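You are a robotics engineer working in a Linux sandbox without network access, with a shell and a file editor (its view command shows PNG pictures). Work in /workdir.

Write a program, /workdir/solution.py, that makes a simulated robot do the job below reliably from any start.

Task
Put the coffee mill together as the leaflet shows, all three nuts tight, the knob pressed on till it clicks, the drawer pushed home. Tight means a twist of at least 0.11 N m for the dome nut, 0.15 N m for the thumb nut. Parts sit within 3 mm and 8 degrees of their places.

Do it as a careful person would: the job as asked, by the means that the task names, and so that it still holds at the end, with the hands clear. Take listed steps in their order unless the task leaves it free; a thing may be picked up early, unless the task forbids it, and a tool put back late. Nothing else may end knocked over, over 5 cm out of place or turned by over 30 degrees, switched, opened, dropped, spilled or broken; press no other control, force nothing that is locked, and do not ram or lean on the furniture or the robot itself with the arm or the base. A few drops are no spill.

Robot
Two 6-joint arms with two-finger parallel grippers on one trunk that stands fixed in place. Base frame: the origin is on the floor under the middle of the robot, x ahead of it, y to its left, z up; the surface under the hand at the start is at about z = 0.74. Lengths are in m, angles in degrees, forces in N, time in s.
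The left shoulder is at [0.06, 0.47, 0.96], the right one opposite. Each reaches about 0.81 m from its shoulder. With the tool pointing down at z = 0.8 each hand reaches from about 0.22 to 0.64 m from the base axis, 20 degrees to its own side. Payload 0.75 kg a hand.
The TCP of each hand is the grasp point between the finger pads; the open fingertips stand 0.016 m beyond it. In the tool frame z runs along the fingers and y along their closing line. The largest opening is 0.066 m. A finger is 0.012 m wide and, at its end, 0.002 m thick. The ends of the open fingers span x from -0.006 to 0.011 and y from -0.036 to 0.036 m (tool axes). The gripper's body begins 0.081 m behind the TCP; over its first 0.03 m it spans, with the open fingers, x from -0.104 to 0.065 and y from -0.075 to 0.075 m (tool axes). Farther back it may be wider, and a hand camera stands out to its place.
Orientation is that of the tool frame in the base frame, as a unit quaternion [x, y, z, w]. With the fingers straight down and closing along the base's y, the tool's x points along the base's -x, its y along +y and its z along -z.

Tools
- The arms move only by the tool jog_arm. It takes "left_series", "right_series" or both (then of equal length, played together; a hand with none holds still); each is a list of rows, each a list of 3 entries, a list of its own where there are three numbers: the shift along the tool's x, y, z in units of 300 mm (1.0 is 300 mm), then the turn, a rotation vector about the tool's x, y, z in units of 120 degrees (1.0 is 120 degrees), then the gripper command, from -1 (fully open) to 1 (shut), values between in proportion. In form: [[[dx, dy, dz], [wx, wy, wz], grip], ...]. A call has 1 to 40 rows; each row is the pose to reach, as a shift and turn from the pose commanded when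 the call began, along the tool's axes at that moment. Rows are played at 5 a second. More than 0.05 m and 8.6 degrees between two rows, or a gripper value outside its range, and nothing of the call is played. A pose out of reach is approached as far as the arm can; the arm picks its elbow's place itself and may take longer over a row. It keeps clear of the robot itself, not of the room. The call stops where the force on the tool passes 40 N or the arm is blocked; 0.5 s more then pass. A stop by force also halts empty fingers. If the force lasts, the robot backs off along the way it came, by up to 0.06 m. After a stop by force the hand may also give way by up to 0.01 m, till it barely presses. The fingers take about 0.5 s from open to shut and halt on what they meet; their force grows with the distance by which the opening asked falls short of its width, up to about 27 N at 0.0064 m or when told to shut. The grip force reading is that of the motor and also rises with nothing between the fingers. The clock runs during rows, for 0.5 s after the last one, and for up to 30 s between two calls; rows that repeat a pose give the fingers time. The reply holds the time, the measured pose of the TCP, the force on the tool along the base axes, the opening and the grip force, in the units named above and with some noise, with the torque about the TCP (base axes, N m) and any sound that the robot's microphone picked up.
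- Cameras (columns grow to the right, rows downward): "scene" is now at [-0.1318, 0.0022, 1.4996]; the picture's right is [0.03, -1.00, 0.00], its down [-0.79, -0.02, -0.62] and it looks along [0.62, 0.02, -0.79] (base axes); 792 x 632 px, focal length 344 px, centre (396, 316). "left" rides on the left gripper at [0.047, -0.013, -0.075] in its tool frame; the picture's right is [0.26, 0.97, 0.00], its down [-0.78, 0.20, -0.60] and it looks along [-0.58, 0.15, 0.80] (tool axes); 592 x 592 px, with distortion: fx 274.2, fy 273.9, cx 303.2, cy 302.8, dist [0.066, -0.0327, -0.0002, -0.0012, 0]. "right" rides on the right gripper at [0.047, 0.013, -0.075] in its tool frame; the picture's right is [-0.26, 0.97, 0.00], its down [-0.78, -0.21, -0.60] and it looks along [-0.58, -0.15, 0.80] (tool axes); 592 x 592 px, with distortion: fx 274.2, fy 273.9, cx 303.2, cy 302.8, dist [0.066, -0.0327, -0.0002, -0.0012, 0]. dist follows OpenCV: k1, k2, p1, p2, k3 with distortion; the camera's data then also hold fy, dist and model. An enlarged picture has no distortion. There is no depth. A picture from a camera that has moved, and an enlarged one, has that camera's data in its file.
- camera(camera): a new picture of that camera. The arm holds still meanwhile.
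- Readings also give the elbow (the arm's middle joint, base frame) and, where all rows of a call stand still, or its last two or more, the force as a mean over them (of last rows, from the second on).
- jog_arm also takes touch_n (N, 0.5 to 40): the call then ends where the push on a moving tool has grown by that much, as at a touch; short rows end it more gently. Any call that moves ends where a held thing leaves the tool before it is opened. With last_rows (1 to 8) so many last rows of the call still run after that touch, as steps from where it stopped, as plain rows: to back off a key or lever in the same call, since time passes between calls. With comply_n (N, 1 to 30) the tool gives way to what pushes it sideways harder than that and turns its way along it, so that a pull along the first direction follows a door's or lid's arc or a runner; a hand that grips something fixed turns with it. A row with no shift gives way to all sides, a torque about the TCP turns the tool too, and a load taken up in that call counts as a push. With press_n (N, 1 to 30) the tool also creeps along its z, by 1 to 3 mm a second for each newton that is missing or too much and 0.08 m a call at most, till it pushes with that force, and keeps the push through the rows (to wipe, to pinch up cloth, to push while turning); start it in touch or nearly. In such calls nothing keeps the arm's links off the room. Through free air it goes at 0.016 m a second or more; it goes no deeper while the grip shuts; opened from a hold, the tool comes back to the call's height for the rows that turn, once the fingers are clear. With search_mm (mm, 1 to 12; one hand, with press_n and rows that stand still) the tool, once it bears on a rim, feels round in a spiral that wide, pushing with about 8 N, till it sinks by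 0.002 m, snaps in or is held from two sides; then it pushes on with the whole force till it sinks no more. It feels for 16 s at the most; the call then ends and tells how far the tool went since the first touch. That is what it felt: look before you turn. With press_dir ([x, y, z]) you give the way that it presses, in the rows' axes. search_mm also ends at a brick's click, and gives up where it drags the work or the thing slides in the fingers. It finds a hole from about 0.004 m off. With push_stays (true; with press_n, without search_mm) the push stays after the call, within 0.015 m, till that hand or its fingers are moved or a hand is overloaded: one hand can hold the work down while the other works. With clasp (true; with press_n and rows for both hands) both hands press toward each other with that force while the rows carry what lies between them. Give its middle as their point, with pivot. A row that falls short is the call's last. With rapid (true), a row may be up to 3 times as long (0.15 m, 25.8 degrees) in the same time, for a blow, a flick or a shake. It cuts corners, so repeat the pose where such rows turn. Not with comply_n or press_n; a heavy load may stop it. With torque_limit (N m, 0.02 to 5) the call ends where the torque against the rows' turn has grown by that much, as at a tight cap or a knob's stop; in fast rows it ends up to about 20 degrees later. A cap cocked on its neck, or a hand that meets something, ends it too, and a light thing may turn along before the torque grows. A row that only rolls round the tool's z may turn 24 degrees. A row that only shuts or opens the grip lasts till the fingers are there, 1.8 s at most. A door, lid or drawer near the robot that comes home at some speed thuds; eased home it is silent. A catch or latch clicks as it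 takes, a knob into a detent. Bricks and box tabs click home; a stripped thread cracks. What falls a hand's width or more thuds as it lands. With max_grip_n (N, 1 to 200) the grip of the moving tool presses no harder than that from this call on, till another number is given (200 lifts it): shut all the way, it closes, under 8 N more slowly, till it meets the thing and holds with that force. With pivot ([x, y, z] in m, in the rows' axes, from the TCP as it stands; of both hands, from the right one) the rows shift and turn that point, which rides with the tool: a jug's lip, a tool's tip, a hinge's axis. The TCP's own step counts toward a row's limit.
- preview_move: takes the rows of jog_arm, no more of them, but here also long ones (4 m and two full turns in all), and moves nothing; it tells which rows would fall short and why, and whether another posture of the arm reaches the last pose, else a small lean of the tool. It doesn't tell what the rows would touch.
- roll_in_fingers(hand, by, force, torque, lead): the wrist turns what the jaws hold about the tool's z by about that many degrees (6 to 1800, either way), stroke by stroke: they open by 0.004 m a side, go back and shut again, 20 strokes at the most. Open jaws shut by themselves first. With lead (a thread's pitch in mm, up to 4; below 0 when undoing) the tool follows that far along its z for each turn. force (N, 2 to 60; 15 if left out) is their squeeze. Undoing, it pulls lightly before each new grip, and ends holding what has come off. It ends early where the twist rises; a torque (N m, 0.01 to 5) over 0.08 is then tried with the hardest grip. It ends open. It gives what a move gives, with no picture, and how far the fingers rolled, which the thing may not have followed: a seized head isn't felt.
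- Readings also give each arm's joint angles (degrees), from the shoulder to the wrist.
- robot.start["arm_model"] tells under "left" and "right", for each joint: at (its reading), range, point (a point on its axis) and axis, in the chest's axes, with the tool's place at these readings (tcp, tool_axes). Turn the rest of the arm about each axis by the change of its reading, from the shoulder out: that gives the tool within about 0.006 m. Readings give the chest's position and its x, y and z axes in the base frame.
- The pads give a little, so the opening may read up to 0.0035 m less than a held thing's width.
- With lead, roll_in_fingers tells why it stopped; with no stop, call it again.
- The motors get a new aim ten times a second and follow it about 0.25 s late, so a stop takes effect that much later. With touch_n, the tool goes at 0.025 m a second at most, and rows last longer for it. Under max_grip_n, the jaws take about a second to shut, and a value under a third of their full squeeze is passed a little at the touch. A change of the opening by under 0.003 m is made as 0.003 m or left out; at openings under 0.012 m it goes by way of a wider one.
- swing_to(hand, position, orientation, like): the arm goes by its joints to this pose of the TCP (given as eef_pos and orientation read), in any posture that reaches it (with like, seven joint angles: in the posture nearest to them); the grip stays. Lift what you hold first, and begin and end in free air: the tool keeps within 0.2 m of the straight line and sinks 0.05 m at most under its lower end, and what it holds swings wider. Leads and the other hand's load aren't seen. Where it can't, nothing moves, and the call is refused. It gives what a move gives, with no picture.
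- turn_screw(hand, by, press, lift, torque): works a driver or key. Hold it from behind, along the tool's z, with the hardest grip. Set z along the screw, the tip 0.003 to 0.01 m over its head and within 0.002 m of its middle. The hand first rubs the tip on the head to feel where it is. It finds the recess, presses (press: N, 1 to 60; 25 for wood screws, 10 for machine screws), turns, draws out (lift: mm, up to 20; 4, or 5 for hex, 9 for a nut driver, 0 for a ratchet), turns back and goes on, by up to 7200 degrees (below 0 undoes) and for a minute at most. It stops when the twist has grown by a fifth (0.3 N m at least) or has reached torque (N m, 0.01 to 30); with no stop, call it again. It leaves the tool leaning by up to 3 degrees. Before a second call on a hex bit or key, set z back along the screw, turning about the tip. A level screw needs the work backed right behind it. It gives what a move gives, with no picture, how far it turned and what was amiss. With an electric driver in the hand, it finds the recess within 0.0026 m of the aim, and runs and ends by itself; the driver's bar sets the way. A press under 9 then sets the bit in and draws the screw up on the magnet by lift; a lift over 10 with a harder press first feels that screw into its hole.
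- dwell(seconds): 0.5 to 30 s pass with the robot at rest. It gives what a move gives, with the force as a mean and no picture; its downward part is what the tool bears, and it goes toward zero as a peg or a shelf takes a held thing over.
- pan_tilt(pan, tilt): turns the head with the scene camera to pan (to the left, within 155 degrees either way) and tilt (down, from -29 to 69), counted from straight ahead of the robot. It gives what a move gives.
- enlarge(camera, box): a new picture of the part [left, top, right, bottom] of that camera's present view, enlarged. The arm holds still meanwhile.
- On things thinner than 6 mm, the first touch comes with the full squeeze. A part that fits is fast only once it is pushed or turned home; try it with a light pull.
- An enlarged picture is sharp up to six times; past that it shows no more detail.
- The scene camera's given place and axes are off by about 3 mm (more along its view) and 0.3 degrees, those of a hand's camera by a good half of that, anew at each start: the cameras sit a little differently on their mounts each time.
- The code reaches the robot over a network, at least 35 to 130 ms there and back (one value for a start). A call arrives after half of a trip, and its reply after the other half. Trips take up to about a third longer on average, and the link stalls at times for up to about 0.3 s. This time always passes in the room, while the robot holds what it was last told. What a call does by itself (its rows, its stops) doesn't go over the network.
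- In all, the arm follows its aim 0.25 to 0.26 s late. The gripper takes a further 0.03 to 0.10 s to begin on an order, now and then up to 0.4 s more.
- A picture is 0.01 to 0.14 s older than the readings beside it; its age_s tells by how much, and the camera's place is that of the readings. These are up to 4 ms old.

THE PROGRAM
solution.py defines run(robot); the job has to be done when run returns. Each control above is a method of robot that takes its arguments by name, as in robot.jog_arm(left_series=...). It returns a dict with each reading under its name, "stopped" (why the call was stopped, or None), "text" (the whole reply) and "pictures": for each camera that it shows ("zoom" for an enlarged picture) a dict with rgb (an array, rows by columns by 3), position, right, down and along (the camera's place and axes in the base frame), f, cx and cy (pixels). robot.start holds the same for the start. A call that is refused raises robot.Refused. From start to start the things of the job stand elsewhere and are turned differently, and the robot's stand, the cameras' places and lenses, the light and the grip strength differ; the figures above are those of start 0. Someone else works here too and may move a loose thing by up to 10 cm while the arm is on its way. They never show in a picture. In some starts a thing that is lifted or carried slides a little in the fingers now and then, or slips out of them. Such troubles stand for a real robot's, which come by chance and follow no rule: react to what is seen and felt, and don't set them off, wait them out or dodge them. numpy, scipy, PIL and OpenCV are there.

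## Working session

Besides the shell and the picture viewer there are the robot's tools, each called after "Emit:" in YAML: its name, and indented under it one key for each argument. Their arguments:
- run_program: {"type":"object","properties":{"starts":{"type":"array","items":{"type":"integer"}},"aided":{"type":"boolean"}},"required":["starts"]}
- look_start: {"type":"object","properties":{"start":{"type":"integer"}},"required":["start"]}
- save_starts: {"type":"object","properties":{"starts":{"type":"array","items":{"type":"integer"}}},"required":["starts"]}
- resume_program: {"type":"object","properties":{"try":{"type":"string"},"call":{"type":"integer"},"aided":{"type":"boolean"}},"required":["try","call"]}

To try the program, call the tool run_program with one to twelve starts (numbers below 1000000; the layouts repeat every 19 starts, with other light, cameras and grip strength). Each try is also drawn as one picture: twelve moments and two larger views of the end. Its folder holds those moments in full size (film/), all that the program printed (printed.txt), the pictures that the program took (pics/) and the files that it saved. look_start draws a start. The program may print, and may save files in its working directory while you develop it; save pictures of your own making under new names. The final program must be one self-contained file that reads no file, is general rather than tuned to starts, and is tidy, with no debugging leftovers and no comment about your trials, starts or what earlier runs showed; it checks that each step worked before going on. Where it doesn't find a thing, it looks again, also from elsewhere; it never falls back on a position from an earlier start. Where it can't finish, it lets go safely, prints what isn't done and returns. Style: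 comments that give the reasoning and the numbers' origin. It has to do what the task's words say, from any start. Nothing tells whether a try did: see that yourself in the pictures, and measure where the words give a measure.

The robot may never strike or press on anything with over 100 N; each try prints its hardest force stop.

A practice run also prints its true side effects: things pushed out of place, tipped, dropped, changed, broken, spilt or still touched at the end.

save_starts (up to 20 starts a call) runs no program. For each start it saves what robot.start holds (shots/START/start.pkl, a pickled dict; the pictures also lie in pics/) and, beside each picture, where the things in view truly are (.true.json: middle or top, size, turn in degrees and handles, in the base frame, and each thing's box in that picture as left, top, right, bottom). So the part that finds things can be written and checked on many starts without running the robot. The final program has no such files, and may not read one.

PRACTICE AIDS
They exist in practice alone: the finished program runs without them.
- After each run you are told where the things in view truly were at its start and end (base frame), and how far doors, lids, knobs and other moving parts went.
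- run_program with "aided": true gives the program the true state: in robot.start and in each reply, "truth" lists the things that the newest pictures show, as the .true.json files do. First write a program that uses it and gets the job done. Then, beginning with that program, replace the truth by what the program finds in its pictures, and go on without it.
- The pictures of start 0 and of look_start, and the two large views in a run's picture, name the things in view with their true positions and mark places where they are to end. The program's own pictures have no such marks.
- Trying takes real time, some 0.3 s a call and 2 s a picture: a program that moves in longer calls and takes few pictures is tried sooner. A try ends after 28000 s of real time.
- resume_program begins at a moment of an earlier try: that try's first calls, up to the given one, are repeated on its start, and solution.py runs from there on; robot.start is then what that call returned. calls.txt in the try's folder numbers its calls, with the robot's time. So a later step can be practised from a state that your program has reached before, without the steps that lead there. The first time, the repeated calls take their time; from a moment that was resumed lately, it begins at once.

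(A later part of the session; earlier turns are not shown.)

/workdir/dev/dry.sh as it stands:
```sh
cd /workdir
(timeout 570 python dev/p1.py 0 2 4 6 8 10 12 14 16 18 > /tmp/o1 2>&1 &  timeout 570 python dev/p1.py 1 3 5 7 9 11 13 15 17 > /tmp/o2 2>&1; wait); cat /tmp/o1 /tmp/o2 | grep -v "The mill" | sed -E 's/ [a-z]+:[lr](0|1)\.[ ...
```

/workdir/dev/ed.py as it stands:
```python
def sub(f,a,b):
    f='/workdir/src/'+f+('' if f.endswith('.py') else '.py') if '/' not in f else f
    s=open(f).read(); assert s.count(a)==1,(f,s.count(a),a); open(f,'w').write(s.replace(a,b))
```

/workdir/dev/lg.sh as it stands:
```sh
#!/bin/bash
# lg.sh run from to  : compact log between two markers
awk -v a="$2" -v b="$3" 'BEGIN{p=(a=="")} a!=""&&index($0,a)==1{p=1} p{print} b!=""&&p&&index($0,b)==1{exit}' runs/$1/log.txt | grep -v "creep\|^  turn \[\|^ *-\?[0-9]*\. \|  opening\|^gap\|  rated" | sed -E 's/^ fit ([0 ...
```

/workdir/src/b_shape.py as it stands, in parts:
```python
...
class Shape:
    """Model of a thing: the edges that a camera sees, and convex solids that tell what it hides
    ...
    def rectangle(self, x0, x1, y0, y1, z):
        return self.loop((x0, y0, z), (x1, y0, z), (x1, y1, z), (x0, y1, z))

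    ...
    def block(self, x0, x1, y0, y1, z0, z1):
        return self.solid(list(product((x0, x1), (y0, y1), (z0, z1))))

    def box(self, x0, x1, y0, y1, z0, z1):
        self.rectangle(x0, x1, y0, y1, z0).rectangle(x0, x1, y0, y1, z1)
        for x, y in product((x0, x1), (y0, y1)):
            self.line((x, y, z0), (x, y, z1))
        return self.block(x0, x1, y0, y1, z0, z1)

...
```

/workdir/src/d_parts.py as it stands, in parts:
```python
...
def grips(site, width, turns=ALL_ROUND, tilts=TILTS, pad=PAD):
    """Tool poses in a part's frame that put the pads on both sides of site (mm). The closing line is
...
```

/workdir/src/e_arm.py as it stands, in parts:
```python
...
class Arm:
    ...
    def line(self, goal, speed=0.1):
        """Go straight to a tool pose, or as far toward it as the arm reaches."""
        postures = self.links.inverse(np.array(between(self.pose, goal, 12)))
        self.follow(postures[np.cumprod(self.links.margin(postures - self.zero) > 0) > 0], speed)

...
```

```bash
cd /workdir; cat src/b_shape.py; cat src/c_vision.py
```

```text
# ---------------------------------------------------------------- shapes

class Shape:
    """Model of a thing: the edges that a camera sees, and convex solids that tell what it hides
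    and what it would bump into. The builders take millimetres; everything is kept in metres.
    step is the spacing of the edge points; rough is how far knurls stray from the edges."""

    def __init__(self, step=0.5, rough=0.0):
        self.step, self.rough = step, rough * MM
        self.points, self.tangents = np.zeros((0, 3)), np.zeros((0, 3))
        self.frusta, self.solids, self.lumps = [], [], []
        self.corners, self.skin = np.zeros((0, 3)), np.zeros((0, 3))

    def _add(self, points, tangents):
        self.points = np.vstack([self.points, points * MM])
        self.tangents = np.vstack([self.tangents, tangents])
        return self

    def line(self, a, b):
        a, b = np.array(a, float), np.array(b, float)
        n = max(2, int(norm(b - a) / self.step))
        t = (np.arange(n)[:, None] + 0.5) / n
        return self._add(a + t * (b - a), np.tile(unit(b - a), (n, 1)))

    def loop(self, *corners):
        for a, b in zip(corners, corners[1:] + corners[:1]):
            self.line(a, b)
        return self

    def rectangle(self, x0, x1, y0, y1, z):
        return self.loop((x0, y0, z), (x1, y0, z), (x1, y1, z), (x0, y1, z))

    def circle(self, radius, z, at=(0, 0)):
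        a = np.linspace(0, 2 * np.pi, max(16, int(2 * np.pi * radius / self.step)), endpoint=False)
        ring = np.c_[at[0] + radius * np.cos(a), at[1] + radius * np.sin(a), np.full_like(a, z)]
        return self._add(ring, np.c_[-np.sin(a), np.cos(a), 0 * a])

    def solid(self, corners):
        corners = np.array(corners, float) * MM
        hull = ConvexHull(corners)
        self.solids.append(np.unique(hull.equations.round(6), axis=0))
        self.lumps.append(corners)
        self.corners = np.vstack([self.corners, corners])
        self.low, self.high = self.corners.min(0), self.corners.max(0)
        self.middle = (self.low + self.high) / 2
        self.radius = np.linalg.norm(self.corners - self.middle, axis=1).max()
        # Points 6 mm apart on all edges are dense enough not to miss the 8 mm shaft.
        edges = {pair for face in hull.simplices for pair in combinations(sorted(face), 2)}
        skin = np.vstack([self.skin, *(np.linspace(corners[a], corners[b], int(norm(corners[a] - corners[b]) / 0.006) + 2)
                                       for a, b in edges)])
        self.skin = skin[np.unique((skin / 0.003).round(), axis=0, return_index=True)[1]]
        return self

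    def block(self, x0, x1, y0, y1, z0, z1):
        return self.solid(list(product((x0, x1), (y0, y1), (z0, z1))))

    def box(self, x0, x1, y0, y1, z0, z1):
        self.rectangle(x0, x1, y0, y1, z0).rectangle(x0, x1, y0, y1, z1)
        for x, y in product((x0, x1), (y0, y1)):
            self.line((x, y, z0), (x, y, z1))
        return self.block(x0, x1, y0, y1, z0, z1)

    def drum(self, r0, z0, r1, z1, at=(0, 0), rims=(True, True), wall=None):
        """A cylinder or a cut cone about a line along z; hollow if it has a wall."""
        for radius, z, drawn in ((r0, z0, rims[0]), (r1, z1, rims[1])):
            if drawn:
                self.circle(radius, z, at)
        self.frusta.append(np.array([r0, z0, r1, z1, *at]) * MM)
        angles = np.linspace(0, 2 * np.pi, 17)
        for sector in zip(angles, angles[1:]) if wall else [angles[1:]]:
            self.solid([(at[0] + (r - inset) * np.cos(a), at[1] + (r - inset) * np.sin(a), z)
                        for r, z in ((r0, z0), (r1, z1)) for a in sector for inset in {0, wall or 0}])
        return self

    def outline(self, eye):
        """Points and tangents of the edges, with the flanks of round parts as seen from eye."""
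        points, tangents = [self.points], [self.tangents]
        for r0, z0, r1, z1, x, y in self.frusta:
            dx, dy = eye[0] - x, eye[1] - y
            cosine = (r0 + (r1 - r0) * (eye[2] - z0) / (z1 - z0)) / max(np.hypot(dx, dy), 1e-9)
            if abs(cosine) < 1:
                n = max(2, int((z1 - z0) / (self.step * MM)))
                t = (np.arange(n)[:, None] + 0.5) / n
                for a in np.arctan2(dy, dx) + np.array([-1, 1]) * np.arccos(cosine):
                    low = np.array([x + r0 * np.cos(a), y + r0 * np.sin(a), z0])
                    high = np.array([x + r1 * np.cos(a), y + r1 * np.sin(a), z1])
                    points.append(low + t * (high - low))
                    tangents.append(np.tile(unit(high - low), (n, 1)))
        return np.vstack(points), np.vstack(tangents)

    def hides(self, eye, points, margin=-0.15 * MM):
        """Which points lie behind one of the solids, grown by margin, as seen from eye."""
        rays = points - eye
        nearest = np.clip(rays @ (self.middle - eye) / (rays ** 2).sum(1), 0, 1)[:, None] * rays + eye
        unsure = np.flatnonzero(np.linalg.norm(nearest - self.middle, axis=1) < self.radius + abs(margin))
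        hidden = np.zeros(len(points), bool)
        for planes in self.solids if len(unsure) else []:
            rate = rays[unsure] @ planes[:, :3].T
            t = (margin - planes[:, :3] @ eye - planes[:, 3]) / np.where(np.abs(rate) < 1e-12, 1e-12, rate)
            enter, leave = np.where(rate < 0, t, 0).max(1), np.where(rate > -1e-12, t, 1).min(1)
            hidden[unsure] |= enter < np.minimum(leave, 1)
        return hidden

    def distance(self, points, enough):
        """How far the nearest of the points is from the solids, up to enough; below 0 inside."""
        points = points[((points > self.low - max(enough, 0)) & (points < self.high + max(enough, 0))).all(1)]
        if not len(points):
            return enough
        return min(enough, *((points @ planes[:, :3].T + planes[:, 3]).max(1).min() for planes in self.solids))


def gap_between(pieces, others, enough):
    """The least distance between two lists of (shape, pose), up to enough."""
    least = enough
    for (a, at), (b, bt) in product(pieces, others):
        if norm(carry(at, a.middle) - carry(bt, b.middle)) < a.radius + b.radius + least:
            least = b.distance(carry(inv(bt) @ at, a.skin), least)
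            least = a.distance(carry(inv(at) @ bt, b.skin), least)
    return least


# ---------------------------------------------------------------- pictures

FIELD = np.array([[0.15, -0.7], [1.0, 0.8]])  # corners of the area in which things are sought


class Picture:
    """A picture without distortion. given is the camera's pose as told, pose as it is believed to be."""

    def __init__(self, data):
        self.rgb = np.ascontiguousarray(data["rgb"])
        self.f, self.centre = data["f"], np.array([data["cx"], data["cy"]], float)
        if data.get("dist") is not None:
            lens = np.array([[self.f, 0, self.centre[0]], [0, data["fy"], self.centre[1]], [0, 0, 1]])
            ideal = np.array([[self.f, 0, self.centre[0]], [0, self.f, self.centre[1]], [0, 0, 1]])
            self.rgb = cv2.undistort(self.rgb, lens, np.array(data["dist"]), None, ideal)
        # The given centre counts from the picture's corner, array indices from the first pixel's middle.
        self.centre = self.centre - 0.5
        axes = np.array([data["right"], data["down"], data["along"]]).T
        self.pose = self.given = pose(Rotation.from_matrix(axes).as_matrix(), data["position"])
        self.size = np.array(self.rgb.shape[1::-1])
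        self.fingers, self._slopes, self._maps = [], None, None

    def pixels(self, points):
        """Pixels of points that are given in the camera's frame."""
        return self.f * points[..., :2] / np.maximum(points[..., 2:], 1e-3) + self.centre

    def rays(self, pixels):
        flat = (np.asarray(pixels, float) - self.centre) / self.f
        return np.concatenate([flat, np.ones_like(flat[..., :1])], -1)

    def around(self, point, radius, size):
        """The part of the picture round a point, shrunk if need be so that radius is size pixels."""
        point = carry(inv(self.pose), point)
        reach = self.f * radius / point[2]
        low, high = (np.clip(self.pixels(point) + side * (1.8 * reach + 12), [0, 0], self.size).astype(int) for side in (-1, 1))
        return self.part(low, high, min(size / reach, 1))

    def coarse(self, point, detail):
        """The picture, shrunk if need be so that a detail of that size at a point is 2 pixels at most."""
        scale = 2 * norm(point - self.pose[:3, 3]) / max(self.f * detail, 1e-9)
        return self.part(np.zeros(2, int), self.size, scale) if scale < 1 else self

    def part(self, low, high, scale):
        part = copy(self)
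        part.rgb = cv2.resize(self.rgb[low[1]:high[1], low[0]:high[0]], None, fx=scale, fy=scale, interpolation=cv2.INTER_AREA)
        part.f, part.centre = self.f * scale, (self.centre - low + 0.5) * scale - 0.5
        part.size, part._slopes, part._maps = np.array(part.rgb.shape[1::-1]), None, None
        return part

    def colours(self):
        """A mask for each of the parts' colours. The light is evened out on the table's wood first.
        Hues are in degrees; the limits lie between those that the materials show."""
        def split(rgb):
            hue, saturation, value = cv2.split(cv2.cvtColor(rgb, cv2.COLOR_RGB2HSV))
            return (hue + 60) % 360 - 60, saturation, value

        smooth = cv2.GaussianBlur(self.rgb.astype(np.float32), (0, 0), 1.0)
        h, s, v = split(smooth)
        wood = (h > 28) & (h < 46) & (s > 0.35) & (s < 0.75) & (v > 80)
        if wood.mean() > 0.02:
            h, s, v = split(smooth * (np.float32([150, 115, 68]) / np.median(smooth[wood], 0)))
        return {"dull": (s * v < 0.72 * cv2.blur(s * v, (81, 81))) | (v < 0.8 * cv2.blur(v, (81, 81))),
                "wood": (h > 30) & (h < 44) & (s > 0.38) & (s < 0.8) & (v > 70),
                "black": (v < 65) & (s * v < 22),
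                "grey": ((s < 0.3) | (h > 160) & (h < 240)) & (v > 65),
                "red": (h > -20) & (h < 14) & (s > 0.5) & (v > 50),
                "brown": (h > 8) & (h < 29) & (s > 0.3) & (s * v > 22) & (v > 45),
                "brass": (h > 35) & (h < 58) & (s > 0.62) & (s * v > 95)}

    def covered(self, pieces):
        """Mask of the pixels that show the pieces, given as (shape, pose)."""
        mask = np.zeros(self.rgb.shape[:2], np.uint8)
        for shape, at in pieces:
            for corners in (carry(inv(self.pose) @ at, lump) for lump in shape.lumps):
                if (corners[:, 2] > 0.005).sum() > 2:
                    cv2.fillConvexPoly(mask, cv2.convexHull(self.pixels(corners[corners[:, 2] > 0.005]).astype(np.int32)), 1)
        return mask

    def from_above(self, mask, height, cell):
        """A mask as it maps onto a level plane, in cells of that size; rows count along x from FIELD's corner."""
        plane = (inv(self.pose) @ shift(*FIELD[0], height))[:3, [1, 0, 3]] * [cell, cell, 1]
        lens = np.array([[self.f, 0, self.centre[0]], [0, self.f, self.centre[1]], [0, 0, 1]])
        size = tuple(int(n) for n in np.ptp(FIELD, axis=0)[::-1] / cell)
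        flat = cv2.warpPerspective(mask.astype(np.float32), lens @ plane, size, flags=cv2.INTER_LINEAR | cv2.WARP_INVERSE_MAP)
        return flat * (plane[2, 0] * np.arange(size[0]) + plane[2, 1] * np.arange(size[1])[:, None] + plane[2, 2] > 0.02)

    def slopes(self):
        """Colour gradients along x and y, in units of the picture's grain."""
        if self._slopes is None:
            # A logarithm makes an edge in the shade count like one in the light.
            smooth = np.log(cv2.GaussianBlur(self.rgb.astype(np.float32), (0, 0), 1.0) + 25)
            grey = smooth.mean(2, keepdims=True)
            smooth = grey + 1.5 * (smooth - grey)
            gx, gy = cv2.Scharr(smooth, -1, 1, 0) / 32, cv2.Scharr(smooth, -1, 0, 1) / 32
            grain = max(np.median(np.sqrt((gx ** 2 + gy ** 2).sum(2))), 0.004)
            self._slopes = gx / grain, gy / grain
        return self._slopes

    def edge_maps(self, blur):
        """For eight directions, how surely an edge with that normal runs near each pixel."""
        if self._maps is None:
            gx, gy = self.slopes()
            across = [np.sqrt(((gx * np.cos(a) + gy * np.sin(a)) ** 2).sum(2))
                      for a in np.arange(8, dtype=np.float32) * np.pi / 8]
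            net = [np.maximum(across[k] - 1.2 * across[(k + 4) % 8] - 0.7, 0) for k in range(8)]
            self._maps = {0: np.array([n / (n + 3) for n in net], np.float32)}
        if blur not in self._maps:
            disc = cv2.getStructuringElement(cv2.MORPH_ELLIPSE, (2 * (blur // 2) + 1,) * 2)
            self._maps[blur] = np.array([cv2.GaussianBlur(cv2.dilate(m, disc), (0, 0), blur / 2)
                                         for m in self._maps[0]])
        return self._maps[blur]

    def profiles(self, pixels, normals, reach):
        """Edge strength along each normal, in half pixels from -reach to reach."""
        along = np.arange(-reach, reach + 0.25, 0.5)
        tangents = normals[:, ::-1] * [-1, 1]
        total = 0
        for side in (-2, 0, 2):
            at = (pixels + side * tangents)[:, None] + along[None, :, None] * normals[:, None]
            at = at.astype(np.float32)
            gx, gy = (cv2.remap(g, at[..., 0], at[..., 1], cv2.INTER_LINEAR) for g in self.slopes())
            total = total + gx * normals[:, None, :1] + gy * normals[:, None, 1:]
        return along, np.sqrt((total ** 2).sum(2)) / 3


# ---------------------------------------------------------------- fitting

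NONE = np.zeros(1)  # for a sight without unknowns


class Sight:
    """One shape in one picture. place(x) gives the shape's pose in the camera's frame for the
    unknowns x; screens lists (shape, place, margin) of the things that may hide it."""

    def __init__(self, picture, shape, place, screens=(), solid=True):
        self.picture, self.shape, self.place = picture, shape, place
        self.screens = [(shape, place, -0.15 * MM)] * solid + list(screens)
        self.support = 0.0

    def sample(self, x, most=400):
        """Choose the edge points that are in view for the unknowns x."""
        here = self.place(x)
        points, tangents = self.shape.outline(inv(here)[:3, 3])
        seen = carry(here, points)
        pixels = self.picture.pixels(seen)
        keep = (seen[:, 2] > 0.02) & (pixels > 4).all(1) & (pixels < self.picture.size - 5).all(1)
        for shape, place, margin in self.screens:
            back = inv(place(x))
            keep[keep] = ~shape.hides(back[:3, 3], carry(back, seen[keep]), margin)
        index = np.flatnonzero(keep)
        # Points closer than 3 px tell the same thing twice.
        length = np.linalg.norm(self.picture.pixels(carry(here, points[index] + tangents[index] * MM))
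                                - pixels[index], axis=1) * self.shape.step
        spacing = max(3.0, length.sum() / most)
        count = np.floor(np.cumsum(np.minimum(length / spacing, 1)) + 1e-6)
        index = index[np.diff(count, prepend=0) > 0]
        self.points, self.tangents = points[index], tangents[index]

    def likeness(self, x, blur, moves=np.zeros((1, 2))):
        """How well the chosen points lie on the picture's edges, for each move of them in pixels."""
        pixels, normals, _ = self.linearise(x, np.zeros((1, len(x))))
        at = np.clip(np.rint(pixels + moves[:, None]).astype(int), 0, self.picture.size - 1)
        return self.picture.edge_maps(blur)[direction_bins(normals), at[..., 1], at[..., 0]].sum(1) / max(len(pixels), 8)

    def linearise(self, x, steps):
        """Pixels, normals, and the pixels' change for each of the steps of the unknowns."""
        here = self.place(x)
        pixels = self.picture.pixels(carry(here, self.points))
        along = self.picture.pixels(carry(here, self.points + self.tangents * 1e-4)) - pixels
        normals = along[:, ::-1] * [1, -1] / (np.linalg.norm(along, axis=1, keepdims=True) + 1e-12)
        rates = [self.picture.pixels(carry(self.place(x + 0.01 * step), self.points)) - pixels
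                 for step in steps]
        return pixels, normals, np.stack(rates, -1) * 100


def direction_bins(normals):
    return np.round(np.arctan2(normals[:, 1], normals[:, 0]) / (np.pi / 8)).astype(int) % 8


def search(sights, x, steps, tries=3000):
    """Coarse fit: draw guesses some steps around x, keep those whose edges meet the picture's, draw closer."""
    rng = np.random.default_rng(0)
    parts = []
    for sight in sights:
        sight.sample(x, 150)
        if len(sight.points):
            pixels, normals, rates = sight.linearise(x, steps)
            parts.append((sight.picture, pixels, direction_bins(normals), rates.astype(np.float32)))
    if not parts:
        return x
    moment = sum(np.einsum("nik,nil->kl", r, r) for *_, r in parts) / sum(len(r) for *_, r in parts)
    guesses = rng.normal(size=(tries, len(steps))) * 1.2
    first = np.sqrt(np.trace(moment)) / 5
    for blur in [b for b in (16, 8, 4) if b <= 1.5 * first] + [2, 2, 0]:
        score = -0.004 * (guesses ** 2).sum(1)
        for picture, pixels, bins, rates in parts:
            at = np.rint(pixels + np.einsum("nik,gk->gni", rates, guesses.astype(np.float32))).astype(int)
            at = np.clip(at, 0, picture.size - 1)
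            score += picture.edge_maps(blur)[bins, at[..., 1], at[..., 0]].sum(1) / sum(len(p[1]) for p in parts)
        best = guesses[np.argsort(-score)[:tries // 30]]
        # New guesses move the edges by about half the blur, and far more in ways that hardly move them.
        scatter = np.linalg.inv(moment * len(steps) / max(blur * 0.7, 1.2) ** 2 + np.eye(len(steps)) * 4)
        guesses = np.repeat(best, 30, 0)
        guesses[np.arange(len(guesses)) % 30 > 0] += rng.multivariate_normal(
            np.zeros(len(steps)), scatter, len(best) * 29, method="cholesky")
    return x + best[0] @ steps


def refine(sights, x, spread, reaches=(5, 4, 3, 2, 2, 1.5)):
    """Fine fit: pull each edge point to the likeliest edge on its normal, by robust least squares.
    Returns the unknowns and their covariance, and leaves in each sight the share of its
    points that found an edge."""
    for reach in reaches:
        matrix, vector = np.eye(len(x)), -x / spread
        for sight in sights:
            sight.sample(x)
            sight.support = 0.0
            if len(sight.points) < 4:
                continue
            pixels, normals, rates = sight.linearise(x, np.diag(spread))
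            along, strength = sight.picture.profiles(pixels, normals, 2 * reach)
            left, middle, right = strength[:, :-2], strength[:, 1:-1], strength[:, 2:]
            merit = np.where((middle >= left) & (middle > right), np.maximum(middle - 1.2, 0), 0)
            merit = merit / (merit + 3) * np.exp(-0.5 * (along[1:-1] / reach) ** 2)
            pick = (np.arange(len(merit)), merit.argmax(1))
            bend = np.minimum(left[pick] - 2 * middle[pick] + right[pick], -1e-6)
            error = along[1:-1][pick[1]] + np.clip(0.25 * (left[pick] - right[pick]) / bend, -0.3, 0.3)
            weight = merit[pick] / (1 + (2 * error / reach) ** 2)
            sight.support = float(np.mean((merit[pick] > 0.15) & (np.abs(error) < 2)))
            # Neighbours err alike, so a point counts as a measure good to only about 3 px.
            rows = np.einsum("ni,nik->nk", normals, rates) / 3
            matrix += rows.T @ (rows * weight[:, None])
            vector += rows.T @ (weight * error / 3)
        x = x + np.linalg.solve(matrix, vector) * spread
    return x, np.linalg.inv(matrix) * np.outer(spread, spread)
```

```bash
cd /workdir; cat > /tmp/e2.py <<'EOF'
import sys; sys.path.insert(0,'/workdir/dev')
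from ed import sub
sub('d_parts','''    s = Shape(1.0).box(-28.3, 28.3, 0, 86.5, 0, 33).rectangle(-24.3, 24.3, 0, 82.5, 33)
''','''    s = Shape(1.0).rectangle(-28.3, 28.3, 0, 86.5, 0).rectangle(-28.3, 28.3, 0, 86.5, 33).rectangle(-24.3, 24.3, 0, 82.5, 33)
    s.block(-28.3, 28.3, 0, 86.5, 0, 4).block(-28.3, 28.3, 82.5, 86.5, 0, 33)
    for side in (-1, 1):
        s.block(24.3 * side, 28.3 * side, 0, 86.5, 0, 33)
        s.line((28.3 * side, 0, 0), (28.3 * side, 0, 33)).line((28.3 * side, 86.5, 0), (28.3 * side, 86.5, 33))
''')
sub('d_parts','grips((0, -3.7, 35), 7.4, (0, 180))','grips((0, -3.7, 36), 7.4, (0, 180))')
EOF
python3 /tmp/e2.py; bash dev/dry.sh | cut -c1-330
```

```text
0 [360. -30.] 135 +thumb nut. case:r2.5/10. ring:l2.1/10......... [r az240 dir50 tilt70 up1]. knob:r2.5/40 drawer:l4.4/28 t 834 calls 863 cpu 37
2 [360.  90.] 150.... hopper:r2.5/30....... dome:r3.0/30 [l az180 dir300 tilt70 up1] knob:r2.8/40. drawer:l2.8/28 t 823 calls 875 cpu 17
4 [300. -60.] 135 +cone burr.......... spring:l2.2/15... [r az300 dir45 tilt70 up1] knob:r3.0/40. drawer:l2.4/28 t 851 calls 919 cpu 30
6 [420. 150.] 165........ thumb:r4.0/40....... [l az150 dir285 tilt70 up1] knob:r2.4/50. drawer:l3.5/28 t 934 calls 986 cpu 19
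8 [360. -30.] 135 +spring. case:r2.0/10.......... [r az240 dir50 tilt70 up1] knob:r3.7/40 drawer:l5.1/28 t 730 calls 775 cpu 11
10 [360. -30.] 135........... [r az240 dir50 tilt70 up1] knob:r4.4/40 drawer:l3.6/28 t 697 calls 747 cpu 10
12 [380. -30.] 150 knob:l2.3/2........... [r az300 dir55 tilt70 up1]. knob:l3.0/40 drawer:l4.1/28 t 787 calls 845 cpu 22
14 [360.  -0.] 135. crank:l2.4/20........... [l az150 dir305 tilt70 up1] knob:r2.6/40 drawer:l4.4/28 t 799 calls 841 cpu 15
16 [360. -30.] 150 case:r2.0/10... thumb:r9.5/48...... [r az240 dir50 tilt70 up1]. knob:r2.6/40 drawer:l3.8/28 t 764 calls 809 cpu 35
18 [360. -30.] 135.......... bush:l2.1/10.... [r az240 dir50 tilt70 up1] knob:r6.4/70. drawer:l2.8/28 t 862 calls 921 cpu 38
1 [360.  30.] 45... hopper:r2.4/20. thumb:r2.5/20 thumb:l2.1/10... crank:l9.1/48. [l az240 dir305 tilt70 up1]. knob:r2.1/40 drawer:r3.0/30 drawer:r2.8/28 t 851 calls 891 cpu 43
3 [360.  -0.] 135............. [l az150 dir305 tilt70 up1]. knob:l3.1/40 drawer:l4.4/28 t 811 calls 865 cpu 21
5 [300.  30.] 135...... cone:l6.0/70......... [l az150 dir320 tilt70 up1]. knob:l3.9/60. drawer:l2.9/28 t 926 calls 989 cpu 57
7 [300. -30.] 135....... thumb:l2.9/15...... [r az300 dir40 tilt70 up1] knob:r4.1/50. drawer:l2.5/28 t 876 calls 922 cpu 18
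9 [380. -30.] 150............ [r az300 dir55 tilt70 up1] knob:r2.0/18 knob:r2.7/40 drawer:l4.2/28 t 789 calls 857 cpu 20
11 [420. 120.] 150.... hopper:r4.1/40.... collar:r4.4/40... [l az120 dir290 tilt70 up1] knob:r3.4/50. drawer:l3.0/28 t 829 calls 866 cpu 16
13 [360.  30.] 135........... crank:r2.1/10. [l az150 dir305 tilt70 up1]. knob:r2.2/40. drawer:l2.8/28 t 818 calls 882 cpu 23
15 [360.  -0.] 135.... thumb:l7.2/40....... [l az150 dir305 tilt70 up1] knob:r3.2/40. drawer:l2.7/28 t 824 calls 849 cpu 29
17 [360.  30.] 135............. [l az150 dir305 tilt70 up1] knob:r2.5/18 knob:r2.4/40 drawer:l2.4/30 drawer:l2.9/28 t 868 calls 921 cpu 25
```

```bash
cd /workdir; echo "Job.TRIES = 3" > dev/t_full.py; cat dev/build.sh; bash dev/build.sh dev/t_full.py; tail -3 solution.py
```

```text
#!/bin/bash
# usage: build.sh [dev tail files...]
cd /workdir; cat src/*.py dev/hooks.py "$@" > solution.py; python -m py_compile solution.py && python -c "
import time;t=time.time();exec(open('/workdir/solution.py').read());print('import',round(time.time()-t,2))"
        print(traceback.format_exc()); builtins.print(traceback.format_exc()[-900:])
    builtins.print('calls', spy.calls, 't', spy.t, 'pics', spy.pics, 'cpu', round(time.process_time()))
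Job.TRIES = 3
```

Emit:
run_program:
  starts: [10,17,18,1]
  aided: true

```text
start 10: the program ran to its end; ended at 1484 s after 888 calls; force stops 0; side effects: none; picture: runs/040_start10/film.png
truly, at the start (base frame, m): mill case middle [0.485, 0.075, 0.786], turned -150.0 degrees; cone burr middle [0.32, 0.232, 0.796], turned -180.0 degrees; ring burr middle [0.699, 0.407, 0.751], turned -103.0 degrees; bean hopper middle [0.579, -0.15, 0.759], turned -106.0 degrees; shaft bush middle [0.376, 0.317, 0.749], turned -21.0 degrees; burr spring middle [0.351, 0.418, 0.748], turned -25.0 degrees; thrust collar middle [0.297, -0.36, 0.744], turned 127.0 degrees; mill crank middle [0.438, -0.211, 0.752], turned 82.0 degrees; grounds drawer middle [0.579, 0.278, 0.76], turned -176.0 degrees; thumb nut middle [0.474, 0.285, 0.751], turned 78.0 degrees; thumb nut middle [0.374, -0.201, 0.751], turned -97.0 degrees; dome nut middle [0.407, -0.391, 0.748], turned 132.0 degrees; crank knob middle [0.357, -0.271, 0.753], turned 96.0 degrees; parts block middle [0.5, 0.39, 0.752], turned -90.0 degrees
truly, at the end (base frame, m): mill case middle [0.381, -0.025, 0.786], turned 141.0 degrees; cone burr middle [0.381, -0.025, 0.856], turned -107.0 degrees; ring burr middle [0.382, -0.025, 0.823], turned -129.0 degrees; bean hopper middle [0.382, -0.025, 0.839], turned -39.0 degrees; shaft bush middle [0.381, -0.025, 0.858], turned -21.0 degrees; burr spring middle [0.381, -0.025, 0.875], turned 19.0 degrees; thrust collar middle [0.381, -0.025, 0.887], turned 153.0 degrees; mill crank middle [0.344, -0.022, 0.904], turned 175.0 degrees; grounds drawer middle [0.579, 0.278, 0.76], turned -176.0 degrees; thumb nut middle [0.327, 0.018, 0.835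], turned 32.0 degrees; thumb nut middle [0.436, -0.069, 0.835], turned -86.0 degrees; dome nut middle [0.38, -0.025, 0.912], turned -88.0 degrees; crank knob middle [0.313, -0.117, 0.758], turned -178.0 degrees; parts block middle [0.5, 0.39, 0.752], turned -90.0 degrees
Trouble: the knob has slipped in the fingers.
Trouble: no hand can take the knob to its place.
Trouble: no hand can take the knob to its place.
Not done: the knob pressed on, the drawer pushed home.
calls 888 t 1484.1 pics 205 cpu 225

start 17: the program ran to its end; ended at 838 s after 515 calls; force stops 0; side effects: none; picture: runs/040_start17/film.png
truly, at the start (base frame, m): mill case middle [0.506, 0.084, 0.786], turned -92.0 degrees; cone burr middle [0.343, 0.429, 0.796], turned 148.0 degrees; ring burr middle [0.568, 0.233, 0.751], turned -72.0 degrees; bean hopper middle [0.428, -0.255, 0.759], turned -12.0 degrees; shaft bush middle [0.377, 0.244, 0.749], turned 63.0 degrees; burr spring middle [0.432, 0.468, 0.764], turned -85.0 degrees; thrust collar middle [0.402, -0.381, 0.744], turned -116.0 degrees; mill crank middle [0.304, 0.087, 0.752], turned -57.0 degrees; grounds drawer middle [0.708, 0.316, 0.76], turned -40.0 degrees; thumb nut middle [0.293, 0.171, 0.751], turned 22.0 degrees; thumb nut middle [0.497, -0.057, 0.751], turned -66.0 degrees; dome nut middle [0.507, -0.409, 0.748], turned -62.0 degrees; crank knob middle [0.328, -0.021, 0.753], turned -172.0 degrees
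truly, at the end (base frame, m): mill case middle [0.361, 0.03, 0.786], turned 138.0 degrees; cone burr middle [0.361, 0.03, 0.856], turned 90.0 degrees; ring burr middle [0.361, 0.03, 0.823], turned -131.0 degrees; bean hopper middle [0.361, 0.03, 0.839], turned -41.0 degrees; shaft bush middle [0.362, 0.03, 0.858], turned 6.0 degrees; burr spring middle [0.432, 0.468, 0.764], turned -85.0 degrees; thrust collar middle [0.402, -0.381, 0.744], turned -116.0 degrees; mill crank middle [0.341, 0.209, 0.752], turned -45.0 degrees; grounds drawer middle [0.708, 0.316, 0.76], turned -40.0 degrees; thumb nut middle [0.309, 0.076, 0.835], turned -13.0 degrees; thumb nut middle [0.413, -0.017, 0.835], turned -69.0 degrees; dome nut middle [0.507, -0.409, 0.748], turned -62.0 degrees; crank knob middle [0.312, -0.09, 0.753], turned 87.0 degrees; parts block middle [0.425, 0.4, 0.752], turned -81.0 degrees
Trouble: there is no room for the fingers round the spring.
Trouble: no hand can take the spring to its place.
Trouble: no hand can take the spring to its place.
Not done: the spring put in, the collar put in, the crank put in, the dome nut tight, the knob pressed on, the drawer pushed home.
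calls 515 t 838.1 pics 128 cpu 122

start 18: the program ran to its end; ended at 1252 s after 927 calls; force stops 0; side effects: cm bush is still touched; picture: runs/040_start18/film.png
truly, at the start (base frame, m): mill case middle [0.492, 0.092, 0.786], turned 155.0 degrees; cone burr middle [0.401, 0.247, 0.796], turned 126.0 degrees; ring burr middle [0.536, 0.574, 0.751], turned 133.0 degrees; bean hopper middle [0.581, -0.139, 0.759], turned -126.0 degrees; shaft bush middle [0.339, 0.398, 0.749], turned 66.0 degrees; burr spring middle [0.415, 0.343, 0.748], turned -67.0 degrees; thrust collar middle [0.434, -0.305, 0.744], turned -23.0 degrees; mill crank middle [0.49, 0.255, 0.752], turned 71.0 degrees; grounds drawer middle [0.601, 0.28, 0.76], turned 160.0 degrees; thumb nut middle [0.349, 0.062, 0.751], turned -13.0 degrees; thumb nut middle [0.347, -0.011, 0.751], turned -31.0 degrees; dome nut middle [0.43, -0.164, 0.748], turned 79.0 degrees; crank knob middle [0.353, -0.064, 0.753], turned -30.0 degrees
truly, at the end (base frame, m): mill case middle [0.426, 0.12, 0.786], turned 168.0 degrees; cone burr middle [0.426, 0.12, 0.856], turned 112.0 degrees; ring burr middle [0.426, 0.12, 0.823], turned 78.0 degrees; bean hopper middle [0.426, 0.119, 0.839], turned 168.0 degrees; shaft bush middle [0.425, 0.118, 1.09], turned 9.0 degrees; burr spring middle [0.415, 0.343, 0.748], turned -67.0 degrees; thrust collar middle [0.434, -0.305, 0.744], turned -23.0 degrees; mill crank middle [0.49, 0.255, 0.752], turned 71.0 degrees; grounds drawer middle [0.601, 0.28, 0.76], turned 160.0 degrees; thumb nut middle [0.495, 0.105, 0.835], turned -140.0 degrees; thumb nut middle [0.358, 0.135, 0.835], turned -40.0 degrees; dome nut middle [0.43, -0.164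, 0.748], turned 79.0 degrees; crank knob middle [0.352, -0.066, 0.753], turned -82.0 degrees
Trouble: the thumb nut does not get tight.
Trouble: the bush does not go into its place.
Trouble: there is no free spot for the bush.
Trouble: there is no free spot for the bush.
Trouble: there is no free spot for the bush.
Trouble: there is no free spot for the bush.
Trouble: there is no free spot for the bush.
Not done: the bush put in, the spring put in, the collar put in, the crank put in, the dome nut tight, the knob pressed on, the drawer pushed home.
calls 927 t 1251.7 pics 180 cpu 202

start 1: the program ran to its end; ended at 850 s after 539 calls; force stops 0; side effects: none; picture: runs/040_start1/film.png
truly, at the start (base frame, m): mill case middle [0.374, 0.015, 0.786], turned 111.0 degrees; cone burr middle [0.433, 0.292, 0.796], turned -53.0 degrees; ring burr middle [0.575, 0.14, 0.751], turned 68.0 degrees; bean hopper middle [0.397, -0.265, 0.759], turned -110.0 degrees; shaft bush middle [0.503, 0.524, 0.749], turned -99.0 degrees; burr spring middle [0.321, 0.227, 0.748], turned 91.0 degrees; thrust collar middle [0.6, -0.22, 0.744], turned 178.0 degrees; mill crank middle [0.562, 0.029, 0.752], turned 112.0 degrees; grounds drawer middle [0.558, -0.081, 0.76], turned 72.0 degrees; thumb nut middle [0.504, 0.264, 0.751], turned -94.0 degrees; thumb nut middle [0.645, -0.183, 0.751], turned 68.0 degrees; dome nut middle [0.521, -0.275, 0.748], turned 28.0 degrees; crank knob middle [0.582, -0.418, 0.753], turned 148.0 degrees
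truly, at the end (base frame, m): mill case middle [0.358, 0.028, 0.786], turned 48.0 degrees; cone burr middle [0.358, 0.028, 0.856], turned -81.0 degrees; ring burr middle [0.358, 0.028, 0.823], turned 48.0 degrees; bean hopper middle [0.358, 0.028, 0.839], turned 48.0 degrees; shaft bush middle [0.503, 0.524, 0.749], turned -99.0 degrees; burr spring middle [0.321, 0.227, 0.748], turned 91.0 degrees; thrust collar middle [0.6, -0.22, 0.744], turned 178.0 degrees; mill crank middle [0.562, 0.029, 0.752], turned 112.0 degrees; grounds drawer middle [0.558, -0.081, 0.76], turned 72.0 degrees; thumb nut middle [0.311, -0.024, 0.835], turned -135.0 degrees; thumb nut middle [0.284, -0.091, 0.751], turned -151.0 degrees; dome nut middle [0.521, -0.275, 0.748], turned 28.0 degrees; crank knob middle [0.582, -0.418, 0.753], turned 148.0 degrees; parts block middle [0.5, 0.39, 0.752], turned -90.0 degrees
Trouble: the case does not get within reach.
Trouble: the thumb nut is not where it was seen.
Trouble: the fingers met something above the thumb nut.
Trouble: the fingers met something above the thumb nut.
Not done: the second thumb nut tight, the bush put in, the spring put in, the collar put in, the crank put in, the dome nut tight, the knob pressed on, the drawer pushed home.
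calls 539 t 849.6 pics 133 cpu 171
```

```bash
cd /workdir; grep -n "^===\|^Trouble\|^plan\|^relay\|^slide" runs/040_start1/log.txt | cut -c1-150; bash dev/lg.sh 040_start1 "slide" "=== s02" 170
```

```text
31:=== s01 at call 25 t 63.4 cpu 22
32:slide left [360.  30. 740.] 45.0 []
51:slide right [360.  30. 740.] 44.99999999999999 []
68:slide right [360.  30. 740.] 45.0 []
85:slide right [360.  30. 740.] 45.0 []
102:slide right [360.  30. 740.] 44.99999999999999 []
119:slide right [360.  30. 740.] 44.99999999999999 []
136:Trouble: the case does not get within reach.
151:slide right [360.  30. 740.] 45.0 []
168:slide right [360.  30. 740.] 45.0 []
185:=== s02 at call 188 t 270.4 cpu 59
186:plan cone burr left 0.03 tilt 0 0
230:=== s03 at call 231 t 316.9 cpu 65
231:plan ring burr left 0.51 tilt 20 20
284:=== s04 at call 283 t 373.9 cpu 74
285:plan hopper right 2.5 tilt 20 20
333:=== s05 at call 333 t 434.9 cpu 83
334:plan thumb nut left 0.27 tilt 0 0
424:=== s06 at call 431 t 643.7 cpu 101
425:relay thumb nut right [290. -90. 740.] 0 3.4
449:plan thumb nut left 2.11 tilt 10 10
451:Trouble: the thumb nut is not where it was seen.
462:relay thumb nut right [290. -90. 740.] 0 0.3
487:plan thumb nut left 2.11 tilt 10 10
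500:Trouble: the fingers met something above the thumb nut.
512:plan thumb nut left 1.95 tilt 10 10
526:Trouble: the fingers met something above the thumb nut.
slide left [360. 30. 740.] 45.0 []
F7 c28 t73 case:0.99(385)
F8 c31 t76 case:0.99(357)
pick case left miss [ 0.2 -0.2 0.1] [-0.1 -0.1 -0.1]
F9 c40 t90 case:0.99(295)
F10 c42 t93 case:0.99(295)
F11 c44 t96 case:0.99(292)
F12 c48 t101 case:0.99(375)
slide right [360. 30. 740.] 44.99999999999999 []
F13 c51 t114 case:1.00(372)
F14 c54 t117 case:0.99(314)
pick case right miss [-0. 0.6 0.5] [-0. 0. -0.2]
F15 c63 t126 case:0.98(255)
F16 c67 t130 case:1.00(360)
slide right [360. 30. 740.] 45.0 []
F17 c69 t133 case:0.99(375)
F18 c72 t136 case:0.97(307)
pick case right miss [-0.5 -0.2 0.1] [ 0. -0.1 -0.1]
F19 c81 t145 case:0.98(256)
F20 c85 t149 case:0.99(357)
slide right [360. 30. 740.] 45.0 []
F21 c87 t152 case:0.99(374)
F22 c90 t155 case:0.98(310)
pick case right miss [-0.1 -0. 1.2] [-0. -0.2 -0.1]
F23 c99 t164 case:0.98(254)
F24 c103 t168 case:0.99(359)
slide right [360. 30. 740.] 44.99999999999999 []
F25 c105 t171 case:0.99(375)
F26 c108 t174 case:0.99(313)
pick case right miss [ 0.3 -0.4 1.1] [ 0.1 -0.2 0.2]
F27 c117 t183 case:0.99(255)
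F28 c121 t187 case:0.99(361)
slide right [360. 30. 740.] 44.99999999999999 []
F29 c123 t190 case:0.99(374)
F30 c126 t193 case:0.98(316)
pick case right miss [ 0.4 -1.1 0.5] [ 0.3 -0.2 -0. ]
F31 c135 t202 case:0.99(253)
F32 c139 t206 case:0.99(357)
Trouble: the case does not get within reach.
slide right [360. 30. 740.] 45.0 []
F33 c154 t235 case:1.00(372)
F34 c157 t238 case:0.99(316)
pick case right miss [-0.3 0. 0.5] [ 0.1 -0.2 0.1]
F35 c166 t247 case:1.00(256)
F36 c170 t251 case:0.99(356)
slide right [360. 30. 740.] 45.0 []
F37 c172 t254 case:1.00(374)
F38 c175 t257 case:0.98(309)
pick case right miss [ 0.7 -0.4 0.5] [ 0.2 -0.1 -0.1]
F39 c184 t266 case:0.99(254)
F40 c188 t270 case:0.99(360)
=== s02 at call 188 t 270.4 cpu 59
```

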